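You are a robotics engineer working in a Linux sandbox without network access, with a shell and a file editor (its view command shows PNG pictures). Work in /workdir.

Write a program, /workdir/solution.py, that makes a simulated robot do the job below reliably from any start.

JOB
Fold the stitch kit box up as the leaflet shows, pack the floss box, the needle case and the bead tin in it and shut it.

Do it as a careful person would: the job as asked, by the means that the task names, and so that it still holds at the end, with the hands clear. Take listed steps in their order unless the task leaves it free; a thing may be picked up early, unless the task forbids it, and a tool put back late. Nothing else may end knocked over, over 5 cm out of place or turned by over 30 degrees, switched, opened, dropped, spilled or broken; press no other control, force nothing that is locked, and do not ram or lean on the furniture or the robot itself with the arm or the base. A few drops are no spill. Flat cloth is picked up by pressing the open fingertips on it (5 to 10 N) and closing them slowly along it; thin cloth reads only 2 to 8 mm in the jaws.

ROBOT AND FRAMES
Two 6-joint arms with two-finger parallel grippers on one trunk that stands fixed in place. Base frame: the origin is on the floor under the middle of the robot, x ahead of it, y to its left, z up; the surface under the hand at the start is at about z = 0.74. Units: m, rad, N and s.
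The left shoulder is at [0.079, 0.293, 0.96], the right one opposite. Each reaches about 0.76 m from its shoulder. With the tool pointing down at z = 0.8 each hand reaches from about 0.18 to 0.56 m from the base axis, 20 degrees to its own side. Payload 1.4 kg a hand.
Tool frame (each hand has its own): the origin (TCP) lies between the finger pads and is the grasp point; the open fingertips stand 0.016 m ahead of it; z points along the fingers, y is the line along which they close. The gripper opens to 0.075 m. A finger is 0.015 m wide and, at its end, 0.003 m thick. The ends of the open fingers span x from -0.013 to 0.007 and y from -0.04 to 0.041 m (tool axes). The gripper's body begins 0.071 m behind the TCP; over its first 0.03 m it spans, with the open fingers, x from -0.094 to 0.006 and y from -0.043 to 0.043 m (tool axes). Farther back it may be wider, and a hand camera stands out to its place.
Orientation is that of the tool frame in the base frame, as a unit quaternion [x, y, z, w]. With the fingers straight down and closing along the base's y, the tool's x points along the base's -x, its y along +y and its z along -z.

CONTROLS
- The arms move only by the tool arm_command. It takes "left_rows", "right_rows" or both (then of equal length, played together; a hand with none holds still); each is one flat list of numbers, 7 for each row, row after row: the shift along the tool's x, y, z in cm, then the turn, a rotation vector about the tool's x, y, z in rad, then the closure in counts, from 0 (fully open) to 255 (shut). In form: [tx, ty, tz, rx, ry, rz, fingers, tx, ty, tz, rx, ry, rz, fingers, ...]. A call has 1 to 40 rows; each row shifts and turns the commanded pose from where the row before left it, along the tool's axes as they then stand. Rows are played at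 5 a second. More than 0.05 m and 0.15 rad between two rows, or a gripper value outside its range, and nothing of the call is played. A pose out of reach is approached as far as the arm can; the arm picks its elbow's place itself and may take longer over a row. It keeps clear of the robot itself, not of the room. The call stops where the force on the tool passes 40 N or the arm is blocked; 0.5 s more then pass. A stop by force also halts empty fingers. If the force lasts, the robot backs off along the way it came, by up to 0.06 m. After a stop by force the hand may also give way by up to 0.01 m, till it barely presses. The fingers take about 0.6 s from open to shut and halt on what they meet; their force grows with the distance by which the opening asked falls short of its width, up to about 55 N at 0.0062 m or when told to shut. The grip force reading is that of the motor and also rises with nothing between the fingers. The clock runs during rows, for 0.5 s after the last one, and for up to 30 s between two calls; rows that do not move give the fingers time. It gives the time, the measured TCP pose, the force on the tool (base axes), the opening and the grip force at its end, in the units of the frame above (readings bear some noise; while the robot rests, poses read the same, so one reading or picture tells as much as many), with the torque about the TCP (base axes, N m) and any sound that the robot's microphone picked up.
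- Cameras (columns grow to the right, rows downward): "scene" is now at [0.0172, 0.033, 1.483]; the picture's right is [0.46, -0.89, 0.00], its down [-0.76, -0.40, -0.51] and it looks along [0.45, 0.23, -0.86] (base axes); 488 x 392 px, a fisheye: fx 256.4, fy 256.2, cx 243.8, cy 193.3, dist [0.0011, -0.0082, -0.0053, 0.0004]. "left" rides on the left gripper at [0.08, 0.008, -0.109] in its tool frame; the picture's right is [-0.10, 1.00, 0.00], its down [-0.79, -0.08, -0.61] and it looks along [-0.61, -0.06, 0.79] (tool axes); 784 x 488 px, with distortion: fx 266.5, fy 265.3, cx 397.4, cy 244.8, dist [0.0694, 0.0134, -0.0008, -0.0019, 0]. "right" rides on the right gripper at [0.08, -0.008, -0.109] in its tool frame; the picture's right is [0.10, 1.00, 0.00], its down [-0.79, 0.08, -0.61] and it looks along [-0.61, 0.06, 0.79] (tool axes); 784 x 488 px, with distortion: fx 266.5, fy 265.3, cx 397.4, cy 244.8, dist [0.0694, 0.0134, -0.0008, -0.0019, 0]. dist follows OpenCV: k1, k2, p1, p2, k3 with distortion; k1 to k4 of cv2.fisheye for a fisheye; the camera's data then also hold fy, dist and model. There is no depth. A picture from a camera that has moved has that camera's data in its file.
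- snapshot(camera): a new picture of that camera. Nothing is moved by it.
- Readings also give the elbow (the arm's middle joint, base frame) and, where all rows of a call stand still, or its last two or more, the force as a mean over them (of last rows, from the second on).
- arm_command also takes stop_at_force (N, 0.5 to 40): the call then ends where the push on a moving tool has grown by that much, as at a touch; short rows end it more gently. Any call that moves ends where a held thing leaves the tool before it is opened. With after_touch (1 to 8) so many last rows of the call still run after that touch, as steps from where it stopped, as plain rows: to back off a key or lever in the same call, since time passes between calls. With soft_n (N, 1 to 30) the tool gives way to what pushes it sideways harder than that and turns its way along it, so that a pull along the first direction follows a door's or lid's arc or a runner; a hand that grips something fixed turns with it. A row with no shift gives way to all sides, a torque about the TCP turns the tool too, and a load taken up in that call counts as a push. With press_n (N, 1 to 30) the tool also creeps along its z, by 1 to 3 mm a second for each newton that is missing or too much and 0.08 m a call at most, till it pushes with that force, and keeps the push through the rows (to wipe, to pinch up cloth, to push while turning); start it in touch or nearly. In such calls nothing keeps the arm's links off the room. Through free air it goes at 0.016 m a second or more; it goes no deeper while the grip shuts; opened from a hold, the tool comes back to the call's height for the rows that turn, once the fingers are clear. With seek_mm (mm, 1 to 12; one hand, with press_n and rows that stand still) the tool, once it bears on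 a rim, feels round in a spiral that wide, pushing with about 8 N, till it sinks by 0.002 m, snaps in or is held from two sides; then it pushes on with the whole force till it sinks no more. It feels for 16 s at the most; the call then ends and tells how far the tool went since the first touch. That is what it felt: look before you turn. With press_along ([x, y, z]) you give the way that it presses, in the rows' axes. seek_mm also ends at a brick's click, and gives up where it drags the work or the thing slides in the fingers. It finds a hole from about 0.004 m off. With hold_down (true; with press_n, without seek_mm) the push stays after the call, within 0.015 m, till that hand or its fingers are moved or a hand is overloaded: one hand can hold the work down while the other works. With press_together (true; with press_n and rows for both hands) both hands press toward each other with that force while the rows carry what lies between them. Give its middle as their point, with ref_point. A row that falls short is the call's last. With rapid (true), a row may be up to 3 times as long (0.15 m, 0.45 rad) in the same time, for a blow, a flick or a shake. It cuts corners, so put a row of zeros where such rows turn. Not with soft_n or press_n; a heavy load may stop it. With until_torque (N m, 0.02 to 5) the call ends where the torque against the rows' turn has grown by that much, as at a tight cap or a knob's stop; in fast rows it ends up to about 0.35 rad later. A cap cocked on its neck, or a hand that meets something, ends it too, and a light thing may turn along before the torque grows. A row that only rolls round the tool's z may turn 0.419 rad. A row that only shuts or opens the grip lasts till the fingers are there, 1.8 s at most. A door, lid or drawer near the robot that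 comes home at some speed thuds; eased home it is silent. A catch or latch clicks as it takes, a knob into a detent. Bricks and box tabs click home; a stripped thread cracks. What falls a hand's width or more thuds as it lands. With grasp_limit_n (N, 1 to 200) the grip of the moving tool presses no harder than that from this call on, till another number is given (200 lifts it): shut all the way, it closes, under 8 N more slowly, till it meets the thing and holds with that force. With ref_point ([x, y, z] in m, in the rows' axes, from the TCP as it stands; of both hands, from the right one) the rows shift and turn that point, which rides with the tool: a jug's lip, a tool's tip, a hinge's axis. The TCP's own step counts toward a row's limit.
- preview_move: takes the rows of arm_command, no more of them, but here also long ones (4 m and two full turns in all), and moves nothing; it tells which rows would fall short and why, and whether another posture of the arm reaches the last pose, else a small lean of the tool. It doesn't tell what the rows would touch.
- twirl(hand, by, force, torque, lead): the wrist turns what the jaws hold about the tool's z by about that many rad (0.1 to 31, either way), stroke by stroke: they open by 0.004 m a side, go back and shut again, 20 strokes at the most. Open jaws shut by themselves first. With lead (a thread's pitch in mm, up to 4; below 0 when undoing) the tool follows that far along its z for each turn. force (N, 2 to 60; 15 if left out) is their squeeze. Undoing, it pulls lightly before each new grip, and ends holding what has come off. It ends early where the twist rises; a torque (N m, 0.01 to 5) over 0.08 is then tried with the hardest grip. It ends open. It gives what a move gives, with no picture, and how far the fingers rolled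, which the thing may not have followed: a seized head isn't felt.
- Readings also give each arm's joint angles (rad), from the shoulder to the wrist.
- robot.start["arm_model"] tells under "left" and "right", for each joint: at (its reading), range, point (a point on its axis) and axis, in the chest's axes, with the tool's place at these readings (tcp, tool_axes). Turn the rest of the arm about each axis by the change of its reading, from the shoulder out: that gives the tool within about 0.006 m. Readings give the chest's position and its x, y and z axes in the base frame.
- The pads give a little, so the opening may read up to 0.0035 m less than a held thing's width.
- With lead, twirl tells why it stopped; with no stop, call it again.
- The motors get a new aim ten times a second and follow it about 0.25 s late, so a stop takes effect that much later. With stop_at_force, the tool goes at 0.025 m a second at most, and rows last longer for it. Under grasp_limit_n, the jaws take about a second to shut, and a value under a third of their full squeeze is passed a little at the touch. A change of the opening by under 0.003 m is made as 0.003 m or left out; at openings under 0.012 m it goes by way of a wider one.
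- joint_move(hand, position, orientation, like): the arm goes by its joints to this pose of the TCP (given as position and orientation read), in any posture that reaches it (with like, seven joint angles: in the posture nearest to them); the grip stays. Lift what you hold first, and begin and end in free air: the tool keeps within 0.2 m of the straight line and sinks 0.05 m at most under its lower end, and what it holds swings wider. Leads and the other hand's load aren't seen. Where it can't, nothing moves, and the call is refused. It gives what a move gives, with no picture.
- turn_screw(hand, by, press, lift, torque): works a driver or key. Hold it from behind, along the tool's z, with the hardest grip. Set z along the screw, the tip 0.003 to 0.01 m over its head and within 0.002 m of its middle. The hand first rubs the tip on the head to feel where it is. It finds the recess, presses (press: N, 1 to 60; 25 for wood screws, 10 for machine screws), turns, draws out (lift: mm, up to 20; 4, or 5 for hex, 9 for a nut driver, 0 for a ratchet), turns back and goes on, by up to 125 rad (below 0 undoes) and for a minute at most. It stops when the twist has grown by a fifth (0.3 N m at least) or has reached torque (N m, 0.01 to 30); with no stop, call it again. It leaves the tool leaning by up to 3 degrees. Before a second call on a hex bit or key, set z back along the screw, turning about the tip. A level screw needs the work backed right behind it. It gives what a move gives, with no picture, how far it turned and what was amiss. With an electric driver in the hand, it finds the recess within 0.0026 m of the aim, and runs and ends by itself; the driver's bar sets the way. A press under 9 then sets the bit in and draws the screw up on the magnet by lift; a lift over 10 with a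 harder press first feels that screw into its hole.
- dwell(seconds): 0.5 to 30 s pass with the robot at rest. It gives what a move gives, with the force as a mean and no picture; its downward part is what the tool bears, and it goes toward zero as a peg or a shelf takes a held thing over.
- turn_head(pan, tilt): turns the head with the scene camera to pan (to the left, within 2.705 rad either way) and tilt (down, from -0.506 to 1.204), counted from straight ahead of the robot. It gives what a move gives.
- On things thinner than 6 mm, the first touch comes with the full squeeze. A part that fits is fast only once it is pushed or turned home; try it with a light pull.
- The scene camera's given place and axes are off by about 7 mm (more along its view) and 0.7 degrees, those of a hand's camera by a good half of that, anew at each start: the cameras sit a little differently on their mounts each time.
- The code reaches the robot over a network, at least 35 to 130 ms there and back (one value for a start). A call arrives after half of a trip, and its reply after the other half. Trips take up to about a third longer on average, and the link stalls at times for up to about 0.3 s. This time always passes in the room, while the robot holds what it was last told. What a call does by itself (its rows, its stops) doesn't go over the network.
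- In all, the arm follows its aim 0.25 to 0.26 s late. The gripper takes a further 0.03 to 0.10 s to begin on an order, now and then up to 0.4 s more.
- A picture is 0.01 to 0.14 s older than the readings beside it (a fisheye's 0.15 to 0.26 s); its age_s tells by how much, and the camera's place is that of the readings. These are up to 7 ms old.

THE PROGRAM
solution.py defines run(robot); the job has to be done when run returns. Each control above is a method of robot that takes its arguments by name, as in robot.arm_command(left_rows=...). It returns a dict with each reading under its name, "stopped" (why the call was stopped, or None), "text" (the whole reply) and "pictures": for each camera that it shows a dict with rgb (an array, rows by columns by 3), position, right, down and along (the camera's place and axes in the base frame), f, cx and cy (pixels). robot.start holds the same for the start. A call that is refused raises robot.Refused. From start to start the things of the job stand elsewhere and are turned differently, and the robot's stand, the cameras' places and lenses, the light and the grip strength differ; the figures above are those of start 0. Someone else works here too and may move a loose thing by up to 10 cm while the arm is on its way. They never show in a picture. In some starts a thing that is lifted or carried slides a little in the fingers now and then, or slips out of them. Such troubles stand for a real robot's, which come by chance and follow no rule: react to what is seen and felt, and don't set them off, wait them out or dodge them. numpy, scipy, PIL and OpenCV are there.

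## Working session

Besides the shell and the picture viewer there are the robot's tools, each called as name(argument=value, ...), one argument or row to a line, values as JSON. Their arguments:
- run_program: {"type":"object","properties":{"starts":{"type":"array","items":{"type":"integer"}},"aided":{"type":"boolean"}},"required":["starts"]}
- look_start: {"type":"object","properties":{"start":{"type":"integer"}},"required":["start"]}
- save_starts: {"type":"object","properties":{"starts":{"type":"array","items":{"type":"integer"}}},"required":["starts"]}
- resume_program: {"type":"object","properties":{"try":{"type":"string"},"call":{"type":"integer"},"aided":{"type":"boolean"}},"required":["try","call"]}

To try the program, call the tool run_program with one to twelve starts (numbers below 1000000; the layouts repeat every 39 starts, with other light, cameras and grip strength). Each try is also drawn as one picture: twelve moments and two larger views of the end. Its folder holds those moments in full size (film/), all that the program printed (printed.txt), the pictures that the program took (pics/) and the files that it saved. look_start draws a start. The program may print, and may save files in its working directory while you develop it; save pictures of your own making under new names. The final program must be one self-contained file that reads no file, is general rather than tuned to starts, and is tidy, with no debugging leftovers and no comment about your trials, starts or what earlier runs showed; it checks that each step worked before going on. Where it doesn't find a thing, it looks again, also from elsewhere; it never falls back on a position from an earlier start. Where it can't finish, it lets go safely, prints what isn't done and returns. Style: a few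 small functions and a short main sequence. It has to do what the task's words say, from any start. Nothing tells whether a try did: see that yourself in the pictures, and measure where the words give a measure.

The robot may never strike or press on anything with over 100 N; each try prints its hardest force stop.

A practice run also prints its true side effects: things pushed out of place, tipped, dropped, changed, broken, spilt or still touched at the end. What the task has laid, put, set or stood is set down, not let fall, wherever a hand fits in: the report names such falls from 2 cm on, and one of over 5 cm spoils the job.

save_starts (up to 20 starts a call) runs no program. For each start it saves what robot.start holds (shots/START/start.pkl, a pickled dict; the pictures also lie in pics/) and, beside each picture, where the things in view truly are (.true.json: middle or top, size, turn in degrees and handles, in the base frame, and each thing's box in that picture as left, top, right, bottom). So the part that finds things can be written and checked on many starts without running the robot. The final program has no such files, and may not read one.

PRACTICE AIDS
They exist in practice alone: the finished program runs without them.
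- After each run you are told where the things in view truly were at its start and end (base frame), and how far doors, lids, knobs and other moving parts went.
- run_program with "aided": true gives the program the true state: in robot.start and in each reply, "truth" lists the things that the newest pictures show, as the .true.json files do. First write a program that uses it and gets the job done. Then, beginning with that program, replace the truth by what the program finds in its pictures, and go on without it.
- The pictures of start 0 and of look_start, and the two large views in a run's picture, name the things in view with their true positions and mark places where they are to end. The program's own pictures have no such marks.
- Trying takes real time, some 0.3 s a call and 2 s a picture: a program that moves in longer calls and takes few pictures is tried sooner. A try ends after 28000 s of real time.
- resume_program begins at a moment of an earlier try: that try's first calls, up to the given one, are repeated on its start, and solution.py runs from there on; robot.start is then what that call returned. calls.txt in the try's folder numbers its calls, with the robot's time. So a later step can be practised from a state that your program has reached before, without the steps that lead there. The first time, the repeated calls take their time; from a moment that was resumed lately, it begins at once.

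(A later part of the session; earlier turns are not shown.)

```bash
cd /workdir; cat src/d_job.py src/e_items.py
```

```text
# ---------------------------------------------------------------- looking and moving about
# Places (x, y, yaw) of the box at which both hands reach it.
CROSSWISE = 390, 60, 0
PACKING = 400, -20, 8


class Bench:
    """The table with the box and the items on it, as the robot sees and moves them."""

    def __init__(self, robot):
        self.rig = Rig(robot)
        self.left, self.right = self.rig.hands
        self.box = Box((400, 100, 0))
        self.items = make_items()
        self.near_edge = self.right_edge = None
        self.grip = None  # the right hand's pose in box axes, while it holds the front wall

    def go(self, paths, **options):
        """Move hands through lists of (true pose, gap[, force pushed with])."""
        self.rig.play({hand: [(hand.aim_for(step[0], *step[2:]), step[1]) for step in path] for hand, path in paths.items()}, **options)

    def at(self, u, v, z=0.0):
        return apply(flat_frame(*self.box.place), (u, v, z))

    def hinge(self, name):
        """The middle of a panel's crease as it lies, and the way out from it."""
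        point, _, out = crease(name)
        T = self.box.frames()[PANELS[name][0]]
        return apply(T, point), T[:3, :3] @ out

    def park(self, *hands):
        self.go({hand: [(pose((330, 260 * hand.side, 150), leaning(-Y * hand.side, 10)), 75)] for hand in hands}, speed=45)

    def stand_aside(self, *hands):
        """Take hands out of the head camera's view of the table."""
        self.go({hand: [(pose((200, 470 * hand.side, 200), -Z, rot(Z, 30 * hand.side) @ Y), 75)] for hand in hands}, speed=45, turn=8)

    def withdraw(self):
        """Set the box level, let go of it and take both hands clear."""
        for hand in self.rig.hands:
            if hand is self.right and self.grip is not None:
                self.shift(self.box.place)
            T, gap = hand.true(), min(75, hand.width + 25) if hand.width > 1 else 0
            back = T @ frame(p=-60 * Z)
            self.go({hand: [(T, gap)] * 3 + [(back, gap), (raised(back, max(0, 150 - back[2, 3])), gap)]}, speed=20)
        self.grip = None
        self.park(*self.rig.hands)

    def look(self, *cameras, moved=(8, 8, 4), loose=None, unknown=None):
        """Fit the box to new pictures from hands, or from the head (None). `loose` gives the
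        spread of folds that may be a little off, `unknown` the angles that others may have."""
        views = [self.rig.view(hand) for hand in cameras]
        before, loose = self.box.place, dict(loose or {})
        for name, angles in (unknown or {}).items():
            self.box.scan(views, name, angles)
            self.box.fit(views, moved, loose)
            self.box.scan(views, name, angles)
            loose[name] = 6
        support = self.box.fit(views, moved, loose)
        seen(self, cameras, views, support, loose)
        check(all(self.box.missing(view) < 0.25 for hand, view in zip(cameras, views) if hand), 'the box is not seen where it was')
        for hand, view in zip(cameras, views):
            if hand:
                hand.error = view.error
        check(apart(before, self.box.place) < 30, 'the box has moved')
        return views

    def find_box(self, spread=40):
        """Seek the box all over the table, turned by up to `spread` from how it was."""
        view = self.rig.view()
        share = self.box.search(view, self.box.place[2] + np.arange(-spread, spread, 5))
        support = self.box.fit([view], reaches=(16, 10, 6, 4, 4))
        seen(self, [None], [view], support, None, f'share {share:.2f}')
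        check(share > 0.35, 'the box is not seen')
        return view

    def survey(self):
        """Find the table's edges and the blank, and learn how the cameras sit."""
        self.stand_aside(*self.rig.hands)
        self.rig.note(self.rig.robot.turn_head(pan=0.0, tilt=1.1))
        view = self.find_box(180)
        self.near_edge = 450 - table_edge(view, np.array([450, -100, 0]), -X, 280)
        self.right_edge = -330 - table_edge(view, np.array([480, -330, 0]), -Y, 130)
        self.park(*self.rig.hands)
        for hand in self.rig.hands:
            for _ in range(4):
                if self.rig.find_mount(hand):
                    break
                self.go({hand: [(frame(p=(35, -15 * hand.side, 0)) @ hand.true(), 75)]})
        self.rig.head_error = self.look(None, *self.rig.hands, moved=(15, 15, 4))[0].error
        note('edges', self.near_edge, self.right_edge, 'mounts', self.left.mount, self.right.mount)

    # ---- moving the box
    def touch_pose(self, hand, point):
        """Fingertips on a point, leaning away from the other hand, and outward as far as the reach asks."""
        lean = np.clip((np.linalg.norm(hand.away(point)) - 400) / 4.5, 0, 50)
        roll = np.interp(point[0], (250, 310), (-35 * hand.side, 0))
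        return pose(point, leaning(hand.away(point), lean) - 0.35 * hand.side * Y, rot(Z, -roll) @ Y)

    def drag(self, goal, spots):
        """Slide the blank to a place with fingertips pressed on it. spots: hand -> (u, v)"""
        start = self.box.place
        way = np.array([*(goal[:2] - start[:2]), wrap(goal[2] - start[2])])
        places = [start + share * way for share in np.linspace(0, 1, 2 + int(abs(way[2]) / 15))]
        tracks = {hand: [self.touch_pose(hand, apply(flat_frame(*place), (*spot, CARD))) for place in places] for hand, spot in spots.items()}
        self.go({hand: [(raised(track[0], 60), 0)] for hand, track in tracks.items()}, speed=40)
        self.look(next(iter(spots)))
        self.go({hand: [(track[0], 0), (track[0], 0, -5 * Z)] + [(B, 0, -5 * Z + 3.5 * (B - A)[:3, 3] / (apart(A[:, 3], B[:, 3]) + 1)) for A, B in zip(track, track[1:])]
                 for hand, track in tracks.items()}, speed=15)
        show(self, 'dragged', *spots)
        self.go({hand: [(track[-1], 0), (raised(track[-1], 60), 0)] for hand, track in tracks.items()})
        self.box.place = places[-1]
        self.find_box()

    def turn_blank(self, goal):
        """Turn the flat blank by two opposite ears, in strokes that keep the hands side by side."""
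        for _ in range(8):
            place, left = self.box.place, wrap(goal[2] - self.box.place[2])
            if abs(left) < 8 and apart(goal, place) < 20:
                return
            middle = np.array([goal[0], goal[1] + 110 * (left < -40)])  # keeps the lid's sweep off the items
            if abs(place[1] - middle[1]) > 150 or place[1] > 220 or place[1] < middle[1] - 50 and left < -40:
                hand = self.left if place[1] > -50 else self.right
                self.park(self.right if hand is self.left else self.left)
                self.drag(np.array([*middle, place[2]]), {hand: (0, 45)})
                continue
            strokes = []
            for spot in ((110, 95), (-110, 95), (110, -95), (-110, -95)):
                bearing = wrap(np.degrees(np.arctan2(spot[1], spot[0])) + place[2] - 90)
                if abs(bearing) < 60:
                    turn = np.clip(bearing + left, -55, 55) - bearing
                    strokes.append((abs(left - turn) + 0.1 * abs(bearing + turn / 2), turn, spot))
            _, turn, spot = min(strokes)
            self.drag(np.array([*middle, place[2] + turn]), {self.left: spot, self.right: -np.array(spot)})
        raise Setback('the blank does not slide')

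    def take(self, hand, grip):
        """Grip an upright wall. grip: the hand's pose in box axes."""
        self.go({hand: [(raised(flat_frame(*self.box.place) @ grip, 55), 45)]}, speed=40)
        self.look(hand)
        T = flat_frame(*self.box.place) @ grip
        self.go({hand: [(T, 45), (T, 0)]}, speed=20, wait=3, grasp_limit_n=30)
        show(self, 'gripped', hand)
        check(0.8 < hand.width < 16, 'the wall is not in the fingers')

    def release(self, hand):
        T = hand.true()
        self.go({hand: [(T, 40)] * 2 + [(raised(T, 60), 40)]}, speed=20)

    def slide(self, hand, grip, goal, tilt=0):
        """Slide the gripped box to a place, and tip it onto its front edge."""
        start, path = np.r_[self.box.place, self.box.tilt], []
        way = np.array([*(goal[:2] - start[:2]), wrap(goal[2] - start[2]), tilt - start[3]])
        for share in np.linspace(0, 1, 2 + int(abs(way[2:]).max() / 12))[1:]:
            self.box.place, self.box.tilt = (start + share * way)[:3], (start + share * way)[3]
            path.append((self.box.frames()['base'] @ grip, 0))
        self.go({hand: path + [(*path[-1], -4 * Z)]}, speed=20, turn=5)
        show(self, 'slid', hand)

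    def bring(self, goal):
        """See that the box, with its front not yet folded, stands at a place."""
        goal = np.array(goal, float)
        sides = [s for s in (1, -1) if self.box.folds['side', s] > 60]
        if not sides:
            self.turn_blank(goal)
        elif apart(goal, self.box.place) > 25 or abs(wrap(goal[2] - self.box.place[2])) > 10:
            hand, other = self.rig.hands[::sides[0]]
            s = min(sides, key=lambda s: np.linalg.norm(hand.away(self.at(90 * s, 0))))
            grip = pose((90 * s, 0, 20), leaning(-Y, 15), X)
            self.park(other)
            self.take(hand, grip)
            self.slide(hand, grip, goal)
            self.release(hand)
            self.look(None, hand, moved=(15, 15, 10), loose={('side', s): 5 for s in sides})

    def shift(self, goal, tilt=0):
        """Hold the box by its folded front wall with the right hand, and slide it to a place."""
        if self.grip is None:
            self.take(self.right, pose((-20, -68, 18)))
            self.grip = pose((-20, -68, 18))
        self.slide(self.right, self.grip, np.array(goal, float), tilt)

    def set_free(self):
        if self.grip is not None:
            self.release(self.right)
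            self.grip = None

    def hold(self, hand, u, v):
        """Press the card down at a point; gives the hand's pose."""
        def finger():
            return pose(self.at(u, v, CARD), leaning(-Y * hand.side, 25) + self.touch_pose(hand, self.at(u, v))[0, 2] * X)

        self.go({hand: [(raised(finger(), 65), 0)]}, speed=40)
        self.look(hand)
        self.go({hand: [(finger(), 0), (finger(), 0, -18 * Z)]}, speed=14)
        return finger()

    def let_go(self, hand, held):
        self.go({hand: [(held, 0), (raised(held, 70), 0)]})


# ---------------------------------------------------------------- the items
class Packer(Bench):
    """Moves the items out of the way, and later into the box, with the right hand."""

    picked_at = None  # the right hand's pose where it took up the item that it holds

    def withdraw(self):
        """Put back the item that is held, and take both hands clear."""
        if self.picked_at is not None and self.right.width > 12:
            self.go({self.right: [(raised(T, 65 - T[2, 3]), 0) for T in (self.right.true(), self.picked_at)]}, speed=20)
            self.set_down(self.picked_at)
        self.picked_at = None
        super().withdraw()

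    def floor(self, place):
        """The height on which a thing stands there."""
        u, v, _ = apply(np.linalg.inv(flat_frame(*self.box.place)), (*place[:2], 0))
        return CARD * (abs(u) < 86 and abs(v) < 72)

    def find_items(self, *items):
        """Find items from the head, or else with the right hand's camera from here and there."""
        self.stand_aside(*self.rig.hands)
        view, lost = self.rig.view(), list(items)
        for spot in (self.box.place[:2], (400, -250), (520, -130), (330, -400), None):
            for item in lost[:]:
                place = item.find(view)
                if place is not None:
                    item.place = place
                    lost.remove(item)
            show_items(self, 'found', view)
            if not lost:
                return
            check(spot is not None, f'the {lost[0].name} is not seen')
            self.go({self.right: [(pose((*spot, 170), leaning(self.right.away(spot), 20)), 75)]}, speed=45)
            view = self.rig.view(self.right, sure=True)

    def hover(self, item, T, gap):
        """Go over an item, and make sure from there that it is still in its place."""
        self.go({self.right: [(raised(T, 130), gap), (raised(T, 55), gap)]}, speed=45, turn=8)
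        view = self.rig.view(self.right, sure=True)
        place = item.find(view, self.floor(item.place))
        show_items(self, f'hover {place} lean {np.degrees(np.arccos(-T[2, 2])):.0f}', view)
        check(place is not None and apart(place, item.place) < 25, f'the {item.name} is not where it was')
        # The more the hand leans, the less its camera can be trusted.
        return frame(p=0.5 * T[2, 2] ** 4 * (place - item.place) * (1, 1, 0)) @ T

    def in_store(self, place, margin=0):
        """Whether a place is on the table, clear of the folding and in easy reach."""
        return (place[0] > max(295, self.near_edge + 25) + margin and self.right_edge + 20 + margin < place[1] < -248 - margin
                and np.linalg.norm(self.right.away(place)) < 490 - margin)

    def store_spot(self, item, nearest):
        """The best spot for an item, clear of the others, no nearer than an x."""
        def cost(spot):
            crowding = sum(max(0, 115 - apart(spot, other.place)) for other in self.items if other is not item)
            return 3 * crowding + 0.15 * apart(item.place, spot) + 0.5 * max(spot[1], -370) - 0.3 * abs(spot[0] - 425) + 5 * max(0, nearest - spot[0])

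        return min([(x, y) for x in range(300, 560, 10) for y in range(-480, -240, 10) if self.in_store((x, y), 25)], key=cost)

    def grasp_pose(self, item):
        """The hand's pose for gripping an item across its width, or None if it is out of reach."""
        point = np.array([*item.place[:2], self.floor(item.place) + 5])
        natural = np.cross(Z, unit(self.right.away(point)))

        def merit(closing):
            fingers = [point + s * (item.width / 2 + 16) * closing for s in (-1, 1)]
            room = min(apart(finger, other.place) - other.radius for finger in fingers for other in self.items if other is not item)
            return min(room, 15) + 30 * closing @ natural

        turns = [rot(Z, turn) @ natural for turn in range(-80, 81, 20)] if item.is_round else [rot(Z, item.place[2] + turn) @ Y for turn in (0, 180)]
        closing = max(turns, key=merit)
        for lean in (0, 12, -20, 24, 34, 41):
            T = pose(point, rot(closing, -lean) @ -Z, closing)
            if self.right.reaches(T) and self.right.reaches(raised(T, 55)):
                return T
        return None

    def draw_near(self, item):
        """Rake an item that can't be gripped where it lies toward the shoulder, with the shut fingers."""
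        distance, out = np.linalg.norm(self.right.away(item.place)), unit(self.right.away(item.place))
        depth = (item.corners @ rot(Z, item.place[2]).T @ out).max()
        for beyond in np.arange(depth + 20, 0, -5):
            T = pose((*item.place[:2], 4) + beyond * out, leaning(out, np.clip((distance + beyond - 430) / 5.5, 20, 58)), out)
            if self.right.reaches(T):
                break
        start = self.hover(item, T, 0)
        end = frame(p=-np.clip(distance - 480, 60, 130) * out) @ start
        self.go({self.right: [(start, 0), (start, 0, -3 * Z), (end, 0, -3 * Z - 2 * out)]}, speed=10)
        show(self, f'to {end[:3, 3]}', self.right, world=True, snap=True)
        end = frame(end[:3, :3], self.right.tip() + 10 * out)
        self.go({self.right: [(end, 0), (raised(end, 110), 0)]}, speed=15)

    def pick_up(self, item):
        """Grip and lift an item; gives the hand's pose at the grip."""
        for _ in range(5):
            T = self.grasp_pose(item)
            if T is not None:
                break
            self.draw_near(item)
            self.find_items(item)
        check(T is not None, f'the {item.name} is out of reach')
        gap = item.width + 28
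        T = self.hover(item, T, gap)
        self.go({self.right: [(raised(T, 25), gap), (T, gap), (T, gap), (T, 0)]}, speed=12, wait=4, grasp_limit_n=20)
        show(self, 'grasped', self.right, world=True)
        check(12 < self.right.width < item.width + 8, f'the {item.name} is not in the fingers')
        self.picked_at = T
        self.go({self.right: [(raised(T, 30), 0)]}, speed=12, laden=True)
        return T

    def set_down(self, T):
        check(self.right.width > 12, 'the item has slipped out')
        self.go({self.right: [(raised(T, 30), 0), (T, 0), (T, 0, -3 * Z)]}, speed=10, wait=1, laden=True)
        show(self, 'down', self.right)
        gap, self.picked_at = self.right.width + 12, None
        self.go({self.right: [(T, gap)] * 4 + [(raised(T, 85), gap)]}, speed=15)

    def clear_place(self):
        """Put the items that are in the way, or hard to reach, aside on the right."""
        for _ in range(6):
            self.find_items(*self.items)
            waiting = [item for item in self.items if not self.in_store(item.place)]
            if not waiting:
                return
            item = min(waiting, key=lambda item: apart(item.place, (400, -380)))
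            lean = np.degrees(np.arcsin(self.pick_up(item)[2, 0]))
            spot = self.store_spot(item, 320 - 3 * lean)
            closing = np.cross(Z, unit(self.right.away(spot)))
            T = pose((*spot, 5), rot(closing, lean) @ -Z, closing)
            self.go({self.right: [(raised(T, 30), 0)]}, speed=25, laden=True)
            self.set_down(T)
        raise Setback('the items are still in the way')

    def is_packed(self, item):
        """Whether an item lies in the box, clear of where the lid's wings and flap go."""
        u, v, _ = apply(np.linalg.inv(flat_frame(*self.box.place)) @ flat_frame(*item.place), item.corners).T
        return abs(u).max() < 79 and -48 < v.min() and v.max() < 68

    def pack(self, item):
        """Set an item down at its place in the box."""
        if self.grip is not None or apart(self.box.place, PACKING) > 25:
            self.shift(PACKING)
            self.set_free()
        self.find_items(item)
        lean = np.degrees(np.arcsin(self.pick_up(item)[2, 0]))

        def over(u, v, height):
            return flat_frame(*self.box.place) @ pose((u, v, height + 5), rot(Y, lean) @ -Z)

        u, v = item.slot
        way = [over(u, v, 60)] if self.floor(item.place) else [over(u, -140, 60), over(u, v, 60)]
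        self.go({self.right: [(T, 0) for T in way]}, speed=20, laden=True)
        view = self.look(self.right)[0]
        held = item.find(view, self.right.tip()[2] - 5)
        show_items(self, f'held {held} {self.right.tip()}', view)
        if held is not None:
            u += np.clip((self.right.tip() - held) @ rot(Z, self.box.place[2]) @ X, -25, 25)
        self.set_down(over(u, v, CARD))
        view = self.look(self.right)[0]
        place = item.find(view, CARD)
        show_items(self, f'packed {place}', view)
        check(place is not None, f'the {item.name} is not seen in the box')
        item.place = place
        check(self.is_packed(item), f'the {item.name} lies askew')
```

```bash
cd /workdir; cat src/b_vis.py src/dbg.py src/harness.py; cat my/r.sh my/lg.sh my/sum.sh
```

```text
# ---------------------------------------------------------------- pictures
class View:
    """A picture, undistorted and white-balanced, with its camera's place."""

    def __init__(self, picture, pivot=None):
        rgb = picture['rgb']
        h, w = rgb.shape[:2]
        K = np.array([[picture['f'], 0, picture['cx']], [0, picture['fy'], picture['cy']], [0, 0, 1.0]])
        fisheye = picture['model'] == 'fisheye'
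        self.f = picture['f'] * (1.5 if fisheye else 1)
        self.size = (2 * w, 2 * h) if fisheye else (w, h)
        self.centre = np.array(self.size) / 2
        pinhole = np.array([[self.f, 0, self.centre[0]], [0, self.f, self.centre[1]], [0, 0, 1]])
        undistort = cv2.fisheye.initUndistortRectifyMap if fisheye else cv2.initUndistortRectifyMap
        maps = undistort(K, np.array(picture['dist'], float), np.eye(3), pinhole, self.size, cv2.CV_32FC1)
        rgb = cv2.remap(cv2.GaussianBlur(rgb.astype(np.float32), (0, 0), 0.6), *maps, cv2.INTER_LINEAR)
        axes = np.column_stack([picture[k] for k in ('right', 'down', 'along')])
        self.read = frame(Rotation.from_matrix(axes).as_matrix(), np.array(picture['position']) * 1000 - TABLE_Z * Z)
        self.pivot = self.read[:3, 3] if pivot is None else pivot
        self.spread = np.array([7, 7, 9, 0.7, 0.7, 0.7] if fisheye else [8, 8, 8, 4, 4, 4])
        self.prior = np.zeros(6)
        self.error = np.zeros(6)
        self.rgb = rgb / self.white(rgb)
        r, g, b = cv2.split(self.rgb)
        self.light = (r + g + b) / 3
        brown = np.minimum(r - b, 2.6 * np.minimum(g - b, r - g + 0.02)) / (self.light + 0.03)
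        self.card = np.clip((brown - 0.16) / 0.12, -1, 1)
        self.card[self.card < 0] *= np.clip((self.light[self.card < 0] - 0.27) / 0.15, 0, 1)

    def white(self, rgb):
        """The colour of the bare table."""
        pixels = np.mgrid[:self.size[0]:4, :self.size[1]:4].reshape(2, -1).T
        sample, white = rgb[pixels[:, 1], pixels[:, 0]], np.ones(3)
        ahead = (abs(self.ground(pixels) - (450, 0, 0)) < (280, 480, 1)).all(1)
        total = sample.sum(1)
        for tint in (0.11, 0.05):
            grey = (np.ptp(sample / white, axis=1) < tint * (sample / white).sum(1)) & (total > 30)
            if (grey & ahead).sum() > 0.3 * grey.sum():
                grey &= ahead
            white = np.median(sample[grey & (total >= np.percentile(total[grey], 75))], 0)
        return white

    def correction(self):
        """The motion from where the camera is read to where it truly is."""
        turn = Rotation.from_rotvec(np.radians(self.error[3:])).as_matrix()
        return frame(p=self.error[:3]) @ about(turn, self.pivot)

    def pose(self):
        return self.correction() @ self.read

    def project(self, points):
        q = apply(np.linalg.inv(self.pose()), points)
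        return q[:, :2] / np.maximum(q[:, 2:], 1) * self.f + self.centre, q

    def ground(self, pixels, height=0.0):
        """Where the rays through these pixels meet a level plane."""
        T = self.pose()
        rays = np.column_stack([(np.asarray(pixels) - self.centre) / self.f, np.ones(len(pixels))]) @ T[:3, :3].T
        return T[:3, 3] + rays * ((height - T[2, 3]) / np.minimum(rays[:, 2:], -1e-3))

    def inside(self, pixels, margin=2):
        return ((pixels > margin) & (pixels < np.array(self.size) - 1 - margin)).all(-1)


def lookup(image, pixels):
    pixels = np.asarray(pixels, np.float32).reshape(len(pixels), -1, 2)
    return cv2.remap(image, pixels[..., 0], pixels[..., 1], cv2.INTER_LINEAR)


def table_edge(view, start, outward, span):
    """How far from a point the table ends in a level direction: where its light drops most."""
    steps = np.arange(0, 330, 4)
    points = np.array([start + a * np.cross(outward, Z) + b * outward for a in np.arange(-span, span, 10) for b in steps])
    pixels = view.project(points)[0].reshape(-1, len(steps), 2)
    light = np.percentile(lookup(view.light, pixels), 70, axis=0)
    drop = light[:-4] - light[4:]
    return steps[2 + np.argmax(drop > min(0.12, 0.8 * drop.max()))] + 4


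def rim_samples(outline, spacing=5.0):
    """Points along both faces' edges of a panel, and the edges' directions."""
    points, tangents = [], []
    for a, b in zip(np.array(outline), np.roll(outline, -1, 0)):
        n = max(1, int(np.linalg.norm(b - a) / spacing))
        for z in (0, CARD):
            points += [[*(a + (b - a) * (i + 0.5) / n), z] for i in range(n)]
            tangents += [[*unit(b - a), 0]] * n
    return np.array(points), np.array(tangents)


RIMS = {name: rim_samples(panel[3]) for name, panel in PANELS.items()}
RIMS['base'] = tuple(np.vstack(parts) for parts in zip(RIMS['base'], *[rim_samples(slot, 4) for slot in SLOTS]))
CORNERS = {name: np.array([(*p, z) for p in panel[3] for z in (0, CARD)]) for name, panel in PANELS.items()}


def ancestors(name):
    return [name] + ancestors(PANELS[name][0]) if name else []


def silhouette(view, frames):
    """The pixels that the card would cover."""
    mask = np.zeros(view.size[::-1], np.uint8)
    for name, T in frames.items():
        pixels, q = view.project(apply(T, np.vstack([CORNERS[name], RIMS[name][0]])))
        pixels = pixels[q[:, 2] > 15]
        if len(pixels) > 2:
            cv2.fillConvexPoly(mask, cv2.convexHull((pixels * 16).astype(np.int32)), 1, shift=4)
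        if name == 'base':
            for slot in SLOTS:
                faces = [view.project(apply(T, [(*p, z) for p in slot])) for z in (0, CARD)]
                if min(q[:, 2].min() for _, q in faces) > 15:
                    area, hole = cv2.intersectConvexConvex(*[pixels.astype(np.float32) for pixels, _ in faces])
                    if area > 20:
                        cv2.fillConvexPoly(mask, (hole * 16).astype(np.int32), 0, shift=4)
    return mask.astype(np.float32)


def outline_offsets(view, frames, reach):
    """Seek the card's outline across the model's. Gives, for each point of it: its panel, its
    place, the pixels that it moves per mm, the pixels that it is off and the variance of that."""
    mask = silhouette(view, frames)
    names = np.concatenate([[i] * len(RIMS[name][0]) for i, name in enumerate(frames)])
    points = np.vstack([apply(T, RIMS[name][0]) for name, T in frames.items()])
    tangents = np.vstack([RIMS[name][1] @ T[:3, :3].T for name, T in frames.items()])
    pixels, q = view.project(points)
    along = view.project(points + tangents)[0] - pixels
    normals = along[:, ::-1] * (1, -1) / (np.linalg.norm(along, axis=1, keepdims=True) + 1e-9)
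    ahead, behind = (lookup(mask, pixels + s * 1.5 * normals)[:, 0] for s in (1, -1))
    normals *= np.sign(behind - ahead)[:, None]
    steps = np.arange(-reach, reach) + 0.5
    lines = pixels[:, None] + steps[:, None] * normals[:, None]
    keep = (q[:, 2] > 30) & view.inside(pixels) & (abs(behind - ahead) > 0.7)
    if not keep.any():
        return None
    names, points, q, normals, lines = (a[keep] for a in (names, points, q, normals, lines))
    covered = lookup(mask, lines) > 0.5
    room = np.minimum(*[np.cumprod(half, 1)[:, 2:].sum(1) for half in
                        (covered[:, reach - 1::-1] | (steps[reach:] < 2), ~covered[:, reach:] | (steps[reach:] < 2))]) + 2
    seen = lookup(view.card, lines) * (abs(steps) < room[:, None])
    score = np.cumsum(np.pad(seen, ((0, 0), (1, 0))), 1) * 1.5
    chance = np.exp(score - score.max(1, keepdims=True))
    chance /= chance.sum(1, keepdims=True)
    places = np.arange(-reach, reach + 1)
    offsets = chance @ places
    variance = chance @ places ** 2 - offsets ** 2
    clear = (score.max(1) - np.maximum(score[:, 0], score[:, -1]) > 1.5) & (room > min(reach / 2, 12) - 1)
    slope = np.column_stack([normals, -(normals * q[:, :2]).sum(1) / q[:, 2]]) * view.f / q[:, 2:]
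    return tuple(a[clear] for a in (names, points, slope @ view.pose()[:3, :3].T, offsets, variance))


class Box:
    """What is known of the box: its place on the table and the angle of each fold."""

    def __init__(self, place):
        self.place = np.array(place, float)
        self.tilt = 0.0
        self.folds = dict.fromkeys(CREASES, 0.0)

    def frames(self, folds=None, tilt=None):
        tipped = about(rot(X, self.tilt if tilt is None else tilt), -73 * Y)
        return panel_frames(flat_frame(*self.place) @ tipped, {**self.folds, **(folds or {})})

    def search(self, view, turns=range(0, 360, 5), cell=5):
        """Find the place afresh, by laying the outline over a plan of the table."""
        xs, ys = np.arange(-100, 1000, cell), np.arange(-700, 800, cell)
        plan = lookup(view.card, view.project(np.array([(x, y, 0) for x in xs for y in ys]))[0].reshape(len(xs), -1, 2))
        half, eye, best = 320 // cell, view.pose()[:3, 3], -np.inf
        for yaw in turns:
            shape = np.zeros((2 * half + 1,) * 2, np.uint8)
            for name, T in panel_frames(flat_frame(*self.place[:2], yaw), self.folds).items():
                points = apply(T, CORNERS[name])
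                shadow = (eye + (points - eye) * eye[2] / (eye[2] - points[:, 2:]))[:, :2] - self.place[:2]
                cv2.fillConvexPoly(shape, cv2.convexHull(np.round(shadow[:, ::-1] / cell + half).astype(np.int32)), 1)
            pattern = 1.5 * shape - 0.5 * cv2.dilate(shape, np.ones((7, 7)))
            _, score, _, (j, i) = cv2.minMaxLoc(cv2.matchTemplate(plan, pattern.astype(np.float32), cv2.TM_CCORR))
            if score > best:
                best, place, share = score, (xs[i + half], ys[j + half], wrap(yaw)), score / shape.sum()
        self.place = np.array(place, float)
        return share

    def agreement(self, views, folds=None):
        """How well the card's shape, with these folds, agrees with pictures."""
        return sum((silhouette(view, self.frames(folds)) * view.card).sum() for view in views)

    def scan(self, views, name, angles):
        """Set a fold to that of these angles which agrees best with the pictures."""
        expected = self.folds[name]
        self.folds[name] = float(max(angles, key=lambda angle: self.agreement(views, {name: angle}) - 3 * abs(angle - expected)))

    def missing(self, view):
        """The share of the card's shape in which a picture shows bare table."""
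        shape = silhouette(view, self.frames()) > 0
        bare = (view.card < -0.5) & (np.ptp(view.rgb, axis=2) < 0.12)
        return (bare & shape).sum() / (((bare | (view.card > 0.5)) & shape).sum() + 1)

    def fit(self, views, moved=(5, 5, 3), loose=None, reaches=(48, 32, 24, 16, 10, 6, 6, 4, 4)):
        """Fit the place, the folds in `loose` (name: spread) and the cameras' errors to pictures."""
        loose = loose or {}
        spread = np.concatenate([moved, list(loose.values())] + [v.spread for v in views])
        prior = np.concatenate([self.place, [self.folds[n] for n in loose]] + [v.prior for v in views])
        state = np.concatenate([prior[:3 + len(loose)]] + [v.error for v in views])
        for reach in reaches:
            frames = self.frames()
            rows = [r for r in (self.equations(frames, v, i, len(views), loose, reach) for i, v in enumerate(views)) if r]
            if not rows:
                return 0
            J, offsets, variance = (np.concatenate(part) for part in zip(*rows))
            step = np.zeros(len(state))
            for _ in range(6):
                scale = variance + (reach / 5) ** 2
                weight = 0.1 / scale / (1 + (offsets - J @ step) ** 2 / scale) ** 2
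                step = np.linalg.solve(J.T @ (J * weight[:, None]) + np.diag(spread ** -2.0),
                                       J.T @ (weight * offsets) + (prior - state) / spread ** 2)
            state += step
            self.place = state[:3].copy()
            self.folds.update(zip(loose, state[3:]))
            for view, error in zip(views, state[3 + len(loose):].reshape(-1, 6)):
                view.error = error.copy()
        return int((abs(offsets - J @ step) < 2).sum())

    def equations(self, frames, view, index, count, loose, reach):
        found = outline_offsets(view, frames, reach)
        if found is None:
            return None
        names, points, slope, offsets, variance = found

        def turning(point):
            return np.cross(points - point, slope) * np.pi / 180

        columns = [slope[:, :2], turning(frames['base'][:3, 3])[:, 2]]
        for name in loose:
            point, axis, _ = crease(name)
            carried = np.array([name in ancestors(n) for n in frames])[names]
            columns.append(turning(apply(frames[name], point)) @ (frames[name][:3, :3] @ axis) * carried)
        cameras = np.zeros((len(points), count, 6))
        cameras[:, index] = -np.column_stack([slope, turning(view.pivot + view.error[:3])])
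        return np.column_stack(columns + [cameras.reshape(len(points), 6 * count)]), offsets, variance


class Item:
    """A thing to pack. It is known by its colour, and gripped across its width."""

    def __init__(self, name, size, colour, slot, is_round=False):
        self.name, self.colour, self.slot, self.is_round = name, colour, slot, is_round
        length, self.width, self.height = size
        self.radius = length / 2 if is_round else np.hypot(length, self.width) / 2
        if is_round:
            self.shapes = [np.array([rot(Z, a) @ (self.radius - 1, 0, self.height) for a in range(0, 360, 15)])]
        else:  # lying flat, or on its side
            block = np.array([(x, y, z) for x in (-0.5, 0.5) for y in (-0.5, 0.5) for z in (0, 1)])
            self.shapes = [block * size, block * (length, self.height, self.width)]
        self.corners = self.shapes[0]
        self.place = None

    def find(self, view, floor=0.0):
        """Its place (x, y, yaw), if the picture shows it whole, standing at this height."""
        mask = (self.colour(*cv2.split(view.rgb)) > 0.11 * view.light + 0.025).astype(np.uint8)
        _, labels, stats, centres = cv2.connectedComponentsWithStats(cv2.morphologyEx(mask, cv2.MORPH_CLOSE, np.ones((5, 5))))
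        ways = np.array([polar(X, a)[::2] for a in range(0, 360, 10)])
        for label in 1 + np.argsort(-stats[1:, cv2.CC_STAT_AREA])[:6]:
            middle = view.ground([centres[label]], floor + 0.8 * self.height)
            if stats[label, cv2.CC_STAT_AREA] < 40 or not (150 < middle[0, 0] < 820 and abs(middle[0, 1]) < 620):
                continue
            scale = view.project(middle)[1][0, 2] / view.f
            extent = (np.argwhere(labels == label)[:, ::-1] @ ways.T).max(0)

            def misfit(state, corners):
                pixels = view.project(apply(flat_frame(*state[:3]), corners) + floor * Z)[0]
                return ((pixels @ ways.T).max(0) - extent) * scale + state[3]

            for corners in self.shapes:
                fits = [least_squares(misfit, [*middle[0, :2], yaw, 0], loss='cauchy', max_nfev=30, args=[corners]) for yaw in (0, 60, 120)]
                best = min(fits, key=lambda fit: fit.cost)
                if np.percentile(abs(best.fun), 80) < 1.5 + 0.5 * scale and abs(best.x[3]) < 2 + 1.5 * scale:
                    self.corners = corners
                    return best.x[:3]
        return None


def make_items():
    """The things to pack, each with its place (u, v) in the box."""
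    return [Item('floss box', (75, 42, 20), lambda r, g, b: np.minimum(r - g, 2 * (b - g)), (-33, 31)),
            Item('needle case', (60, 32, 17), lambda r, g, b: b - np.maximum(r, g), (0, -22)),
            Item('bead tin', (44, 44, 18), lambda r, g, b: g - np.maximum(r, b), (40, 31), is_round=True)]


TRUE_NAMES = {'front': 'front wall', 'top': 'wall top', 'inner': 'inner wall', 'back': 'back wall', 'lid': 'lid', 'flap': 'lid flap'}
for _s, _n in ((-1, 'left'), (1, 'right')):
    TRUE_NAMES.update({('side', _s): _n + ' side', ('front ear', _s): _n + ' front ear', ('back ear', _s): _n + ' back ear', ('wing', _s): _n + ' lid wing'})
SHORT = {k: ''.join(w[0] for w in v.split()).upper() for k, v in TRUE_NAMES.items()}
SHORT['lid'] = 'LID'; SHORT['flap'] = 'FL'
np.set_printoptions(precision=1, suppress=True, linewidth=200)


def overlay(view, box):
    im = np.clip(view.rgb[:, :, ::-1] * 210, 0, 255).astype(np.uint8).copy()
    for name, T in box.frames().items():
        pts = np.array([(*p, CARD) for p in PANELS[name][3]])
        for a, b in zip(pts, np.roll(pts, -1, 0)):
            px, q = view.project(apply(T, a + (b - a) * np.linspace(0, 1, 12)[:, None]))
            px = px[q[:, 2] > 15]
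            if len(px) > 1:
                cv2.polylines(im, [(px * 16).astype(np.int32)], False, (0, 255, 0), 1, cv2.LINE_AA, 4)
    return im


class Spy:
    """Wraps the robot: keeps the truth, prints odd lines."""
    def __init__(self, robot):
        self._r = robot; self.start = robot.start; self.Refused = robot.Refused; self.truth = {}; self.n = 0; self.t = 0; self.note(robot.start)
    def note(self, r):
        for t in r.get('truth', []): self.truth[t['name']] = t
        self.seen = {t['name'] for t in r.get('truth', [])}; self.t = r.get('time_s', self.t)
    def __getattr__(self, k):
        f = getattr(self._r, k)
        def call(**kw):
            r = f(**kw); self.n += 1; self.note(r); self.last = r
            if k == 'snapshot': self.pic = self.n
            if k not in ('snapshot', 'preview_move'):
                odd = [l for l in r['text'].split('\n') if not l.startswith(('left_', 'right_', 'time_s', 'chest', 'head', 'left joints', 'right joints', 'truth', 'stops so far'))]
                if odd: print(f'   >>{self.n}', ' | '.join(odd)[:300])
            return r
        return call
    def state(self):
        self.locked = self.truth.get('stitch kit box back wall', {'now': 0})['now'] > 5
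        if 'stitch kit box' not in self.truth: return ''
        b = self.truth['stitch kit box']; o = f"box{np.array(b['centre']) * 1000 - [0, 0, 740]} {b['yaw']:.0f} t{b['tilt']:.0f}"
        for k, n in TRUE_NAMES.items():
            t = self.truth.get('stitch kit box ' + n)
            if t and abs(t['now']) > 0.9 and not (self.locked and k not in ('back', 'lid', 'flap') and k[0] != 'wing' and abs(t['now'] - 90) < 5): o += f" {SHORT[k]}{t['now']:.{int(k in ('front', 'top', 'inner'))}f}" + ('' if t['name'] in self.seen else '?')
        return o
    def things(self):
        B = np.linalg.inv(flat_frame(*self.box().place)) if 'stitch kit box' in self.truth else None; o = ''
        for n in ('floss box', 'needle case', 'bead tin'):
            t = self.truth.get(n)
            if not t: continue
            p = np.array(t['centre']) * 1000 - [0, 0, 740]; yaw = t['yaw']; tag = ''
            if B is not None and abs(apply(B, p)[:2]).max() < 100: p = apply(B, p); yaw -= self.box().place[2]; tag = 'uv'
            o += f" {n[0]}{tag}{p.round().astype(int)}{wrap(2 * yaw) / 2:.0f}" + (f"t{t['tilt']:.0f}" if t['tilt'] > 2 else '') + ('' if n in self.seen else '?')
        return o
    def box(self):
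        b = self.truth['stitch kit box']; B = Box([b['centre'][0] * 1000, b['centre'][1] * 1000, b['yaw']])
        for k, n in TRUE_NAMES.items(): B.folds[k] = self.truth.get('stitch kit box ' + n, {'now': 0})['now']
        return B


def show(job, tag, *hands, world=False, snap=False):
    spy = job.rig.robot
    if snap and SNAP: spy.snapshot(camera='scene')
    o = f'{spy.n:3d} {tag:9s} t{spy.t:.0f}'
    B = np.linalg.inv(flat_frame(*spy.box().place)) if 'stitch kit box' in spy.truth and not world else np.eye(4)
    for h in hands:
        o += f" {h.name[0]}{apply(B, h.tip())} F{(B[:3, :3] @ -h.force).round().astype(int)}" + (f" w{h.width:.0f}" if h.width > 1 else '')
    print(o, '|', spy.things() if world or tag == 'down' else spy.state())


def note(*a):
    print('    note', *a)


def show_items(job, tag, view):
    spy = job.rig.robot
    print(f'{spy.n:3d} {tag}', *[f'{i.name[0]}{i.place}' for i in job.items if tag == 'found'], '|', spy.things())


def seen(job, cameras, views, support, loose, extra=''):
    spy = job.rig.robot; o = f'{spy.n:3d} look n{support} {job.box.place} {extra}'
    for k in loose or {}: o += f' {SHORT[k]}{job.box.folds[k]:.0f}'
    for i, (h, v) in enumerate(zip(cameras, views)):
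        if h or job.rig.head_error is None: o += f" {h.name[0] if h else 'h'}{v.error.round().astype(int)} m{job.box.missing(v):.2f}"
        im = overlay(v, job.box)
        cv2.imwrite(f'fit{spy.n - len(views) + 1 + i:03d}.jpg', cv2.rotate(im, cv2.ROTATE_180) if h else im[170:620, 128:848])
    print(o, '|', spy.state())


def run(robot):
    import pickle, sys, traceback, os
    out = sys.stdout; sys.stdout = open('log.txt', 'w', buffering=1); first = 0
    if RESUME:
        d = pickle.load(open(RESUME, 'rb')); first = d['step'] + 1 if FIRST is None else FIRST
        j = Job.__new__(Job); j.__dict__.update(d['job']); j.rig = Rig.__new__(Rig); j.rig.__dict__.update(d['rig'])
        j.rig.robot = Spy(robot); j.rig.robot.n = d['n']; j.rig.robot.truth = {**d['truth'], **j.rig.robot.truth}
        hs = []
        for hd in d['hands']:
            h = Hand.__new__(Hand); h.__dict__.update(hd); hs.append(h)
        j.left, j.right = j.rig.left, j.rig.right = j.rig.hands = hs
        j.box = Box((0, 0, 0)); j.box.__dict__.update(d['box'])
        j.items = make_items()
        for i in j.items: i.place = d['items'][i.name]
    else:
        j = Job(Spy(robot))
    try:
        for k, st in list(enumerate(steps(j)))[first:LAST + 1]:
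            print('=====', k, st[0]); ok = attempt(j, *st); spy = j.rig.robot
            d = dict(job={k: v for k, v in j.__dict__.items() if k not in ('rig', 'left', 'right', 'box', 'items')}, rig={k: v for k, v in j.rig.__dict__.items() if k not in ('robot', 'left', 'right', 'hands')},
                     hands=[h.__dict__ for h in j.rig.hands], box=j.box.__dict__, n=spy.n, truth=spy.truth, step=k, items={i.name: i.place for i in j.items})
            pickle.dump(d, open(f's{k}.pkl', 'wb'))
            print('#####', k, 'call', spy.n, f't{spy.t:.0f}', ok, spy.state())
            if not ok: break
        if not ok or k == 16:
            attempt(j, 'clear', j.withdraw); spy.snapshot(camera='scene'); print('END', spy.state(), spy.things())
    except Exception:
        traceback.print_exc(file=sys.stdout); print('CRASH', file=out)
    sys.stdout = out
#!/bin/bash
# r.sh RUN_startK/sN|None LAST [SNAP [FIRST [EXP]]]
cd /workdir; R=None; [ "$1" != None ] && R="'/workdir/$(ls runs/$1.pkl)'"
(cat src/[a-g]_*.py src/dbg.py; echo "RESUME=$R; LAST=${2:-16}; SNAP=${3:-1}; FIRST=${4:-None}"; cat src/harness.py $5) > solution.py; python3 -m pyflakes solution.py 2>/dev/null; python3 -c "import ast;ast.parse(open('solution.py').read())"
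#!/bin/bash
# lg.sh RUN[_startK] [from-step [to-step]] : short log
cat /workdir/runs/$1*/log.txt | awk -v a=${2:-0} -v b=${3:-99} '/^=====/{k=$2} /^Setback/{n++} /^=====/{n=0} k>=a&&k<=b&&(n<'${N:-2}'||/^(Setback|###|END)/)' | awk '/>>.*out of reach/{c++; if(c>1)next} !/>>/{c=0} {print}' | sed -E 's/ (LS|RS|LFE|RFE|LBE|RBE)(8[4-9]|9[0-3])\??//g; s/ [LR][FB]E-[1234][0-9]\??//g; s/ +/ /g; s/\[ /[/g; s/\. / /g; s/\.\]/]/g; s/ m0.0[0-3]//g; s/ t0//; s/ out of reach, approached as far as the arm can: row [0-9]*//; s/; the commanded pose is now the measured one//; s/ \(1 is at the shoulder\)//; s/ FL-1\??//' | cut -c1-${W:-170}
#!/bin/bash
# sum.sh RUN : setbacks and end state of each start
for d in /workdir/runs/$1*; do echo "-- $(basename $d) $(grep '^#####' $d/log.txt | tail -1 | cut -d' ' -f2-6)"; grep -E "^Setback|Traceback|Error|^END" $d/log.txt | sed -E 's/ +/ /g; s/^Setback //' | uniq -c | cut -c6-230; done
```

```bash
cd /workdir; for s in 9 34 0 10 23 5 28 29; do echo "--- $s"; N=1 my/lg.sh 058_start$s 2 3 | grep -E " (in|up|over) |Setback|####"; done
```

```text
--- 9
===== 2 fold up the left side
 55 in t102 r[-94.5 3.6 3.2] F[7 2 -2] w61 l[24 -0.6 1.5] F[-7 -1 -20] | box[379 5 1] 89
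 56 up t107 r[-79.7 3.6 38.5] F[10 -1 -2] w61 l[24.1 -0.7 1.5] F[-7 -1 -19] | box[379 5 1] 89 LS46
 64 over t124 r[-53.4 3.2 15.2] F[7 0 -16] | box[379 5 1] 89 LS158 LFE-69 LBE-69
##### 2 call 70 t135 True box[379 5 1] 89 LS95
===== 3 fold up the right side
 77 in t149 l[102 0.5 1.8] F[-13 -3 -4] w61 r[-19.9 1.8 2.5] F[6 2 -19] | box[379 5 1] 89 LS95
 78 up t154 l[83.2 0.3 41.4] F[-10 -1 -4] w61 r[-20 2 2.4] F[6 0 -19] | box[379 5 1] 89 LS95 RS54
 86 over t171 l[55.8 3.9 17.3] F[-6 -2 -15] | box[379 5 1] 89 LS95 RS152
##### 3 call 92 t182 True box[379 5 1] 89 LS95 RS95
--- 34
===== 2 fold up the left side
 67 in t128 r[-97.7 2.5 2.6] F[13 -4 -3] w60 l[22.7 -1.1 2.5] F[-7 -1 -20] | box[385 -2 1] 91
 68 up t133 r[-90.1 2.4 27.1] F[12 2 -2] w61 l[22.9 -1.1 2.5] F[-7 0 -20] | box[385 -2 1] 91 LS31
 75 over t148 r[-56.1 1.5 18 ] F[10 -2 -16] | box[385 -1 1] 91 LS156 LFE-61 LBE-61
##### 2 call 81 t159 True box[385 -1 1] 91 LS95
===== 3 fold up the right side
 88 in t172 l[100.6 0.5 2.5] F[-11 -4 -6] w61 r[-19.9 2.2 2.7] F[6 -2 -22] | box[385 -1 1] 91 LS95
 89 up t177 l[88.3 0.2 35.1] F[-11 0 -2] w62 r[-20 2.3 2.7] F[6 -1 -21] | box[385 -1 1] 91 LS95 RS42
 96 over t192 l[53.3 1.8 19.1] F[-6 -2 -13] | box[385 -2 1] 91 LS95 RS146
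##### 3 call 102 t203 True box[385 -2 1] 91 LS95
--- 0
===== 2 fold up the left side
 61 in t113 r[-95.9 0.2 3.3] F[13 -7 -7] w61 l[24.7 -0 1.1] F[-8 -2 -19] | box[381 0 1] 89
 62 up t118 r[-83.6 -0.2 36.2] F[11 1 -3] w61 l[24.8 -0.1 1.1] F[-6 -2 -18] | box[381 0 1] 89 LS42
 70 over t134 r[-50.3 1 18.4] F[6 0 -15] | box[381 0 1] 89 LS153 LFE-50 LBE-50
##### 2 call 76 t145 True box[381 0 1] 89 LS95
===== 3 fold up the right side
 83 in t159 l[102.1 1.3 0.9] F[-13 -4 -4] w61 r[-21.3 3.6 2.6] F[6 -1 -19] | box[381 0 1] 89 LS95
 84 up t164 l[68.6 0.6 38.6] F[-5 3 1] w61 r[-21.4 3.6 2.6] F[6 -1 -19] | box[381 0 1] 89 LS95 RS74
Setback (fold up the right side): the finger slips off the side
Setback (fold up the right side): the side springs back
Setback (fold up the right side): the side springs back
Setback (fold up the right side): stopped in row 9 (left hand): the force on the tool passed its limit at 40 N (the readings are from after the stop)
##### 3 call 137 t277 False box[381 5 1] 89 LS94 RS95
--- 10
===== 2 fold up the left side
 67 in t130 r[-97.6 2 1.8] F[12 -5 -5] w61 l[23.8 7.7 1 ] F[-7 1 -20] | box[470 -6 1] 88
 68 up t135 r[-87.4 1.8 31.2] F[15 -7 -3] w61 l[23.9 7.7 1 ] F[-6 -1 -20] | box[470 -6 1] 88 LS37
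 73 over t148 r[-50.9 4 21 ] F[4 -2 -11] | box[470 -6 1] 88 LS143
##### 2 call 79 t159 True box[470 -6 1] 88 LFE-9 LBE-9
===== 3 fold up the right side
 86 in t173 l[99.6 8.9 -0.1] F[-14 -11 -6] w61 r[-19.4 8.9 2.6] F[7 -1 -21] | box[470 -6 1] 88 LFE-9 LBE-9
 87 up t178 l[76.9 8.9 43 ] F[-10 0 -5] w60 r[-19.6 8.9 2.6] F[8 -1 -20] | box[470 -6 1] 88 LFE-9 LBE-9 RS60
Setback (fold up the right side): the finger slips off the side
Setback (fold up the right side): the finger slips off the side
Setback (fold up the right side): the side springs back
Setback (fold up the right side): the side springs back
##### 3 call 138 t295 False box[470 -7 2] 88 LFE-8 LBE-8 RS50
--- 23
===== 2 fold up the left side
 60 in t114 r[-95.6 -1.8 1.4] F[7 7 -6] w61 l[21.1 -0.9 1.7] F[-4 2 -21] | box[474 -2 1] 91
 61 up t120 r[-76.7 -1.3 41.1] F[12 -6 -5] w61 l[21.2 -0.9 1.6] F[-5 1 -19] | box[474 -2 1] 91 LS54
Setback (fold up the left side): the finger slips off the side
Setback (fold up the left side): the finger slips off the side
##### 2 call 101 t209 True box[474 2 1] 91 LS95 RS1
===== 3 fold up the right side
108 in t223 l[98.7 0 -1 ] F[-12 -4 -4] w60 r[-18.8 -2.3 2.1] F[5 2 -21] | box[474 2 1] 91 LS95
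109 up t228 l[52.1 -1 45.9] F[-6 -5 2] w60 r[-18.9 -2.3 2 ] F[6 0 -21] | box[474 2 1] 91 LS95 RS94
Setback (fold up the right side): the finger slips off the side
Setback (fold up the right side): the finger slips off the side
Setback (fold up the right side): the finger slips off the side
Setback (fold up the right side): the finger slips off the side
##### 3 call 149 t321 False box[473 9 1] 92 LS95 RS57
--- 5
===== 2 fold up the left side
 62 in t126 r[-95.9 2.2 2.4] F[14 -7 -6] w60 l[22.2 5.2 2 ] F[-7 -1 -19] | box[472 -5 1] 82
 63 up t131 r[-89.1 1.4 28.9] F[13 0 -1] w61 l[21.4 4.7 2.1] F[-7 -1 -20] | box[472 -4 1] 82 LS32
 66 over t142 r[-61.1 7.7 5.7] F[3 -7 -2] | box[472 -4 1] 82 LS16
Setback (fold up the left side): the side springs back
##### 2 call 92 t195 True box[472 -5 2] 82
===== 3 fold up the right side
 99 in t209 l[100.6 4 0.6] F[-7 7 -5] w61 r[-19.4 2 2.5] F[6 0 -18] | box[472 -5 1] 82
100 up t214 l[93 3.8 28.1] F[-11 -1 0] w61 r[-19.4 1.8 2.6] F[7 0 -19] | box[472 -5 1] 82 RS33
104 over t227 l[89.1 -0.2 -2.4] F[-7 -4 -5] | box[472 -5 1] 82 RS70
Setback (fold up the right side): the side springs back
Setback (fold up the right side): the side springs back
Setback (fold up the right side): the side springs back
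Setback (fold up the right side): the side springs back
##### 3 call 158 t346 False box[471 1 2] 83 RS48
--- 28
--- 29
===== 2 fold up the left side
 60 in t105 r[-100.7 -1.7 2.8] F[8 5 -5] w61 l[27.7 -0.6 -0.2] F[-7 1 -19] | box[377 15 1] 94
 61 up t110 r[-94 -1.7 26.5] F[14 1 0] w62 l[27.9 -0.7 -0.2] F[-8 0 -19] | box[377 15 1] 94 LS30
 68 over t125 r[-56.6 -0.9 18.7] F[7 -1 -17] | box[377 15 1] 94 LS150
##### 2 call 74 t136 True box[377 15 1] 94 LS94
===== 3 fold up the right side
 81 in t149 l[99.9 2 0.9] F[-11 -3 -4] w61 r[-26.8 2.4 4.1] F[7 0 -22] | box[377 16 1] 94 LS94
 82 up t153 l[89.5 1.6 32.8] F[-14 -2 -3] w61 r[-25.9 2.3 4.1] F[8 -1 -22] | box[377 15 1] 94 LS94 RS41
 88 over t166 l[47.3 1.9 22.8] F[-2 -1 -10] | box[378 16 1] 94 LS94 RS143
##### 3 call 94 t177 True box[378 16 1] 94 LS94 RFE-8 RBE-8
```

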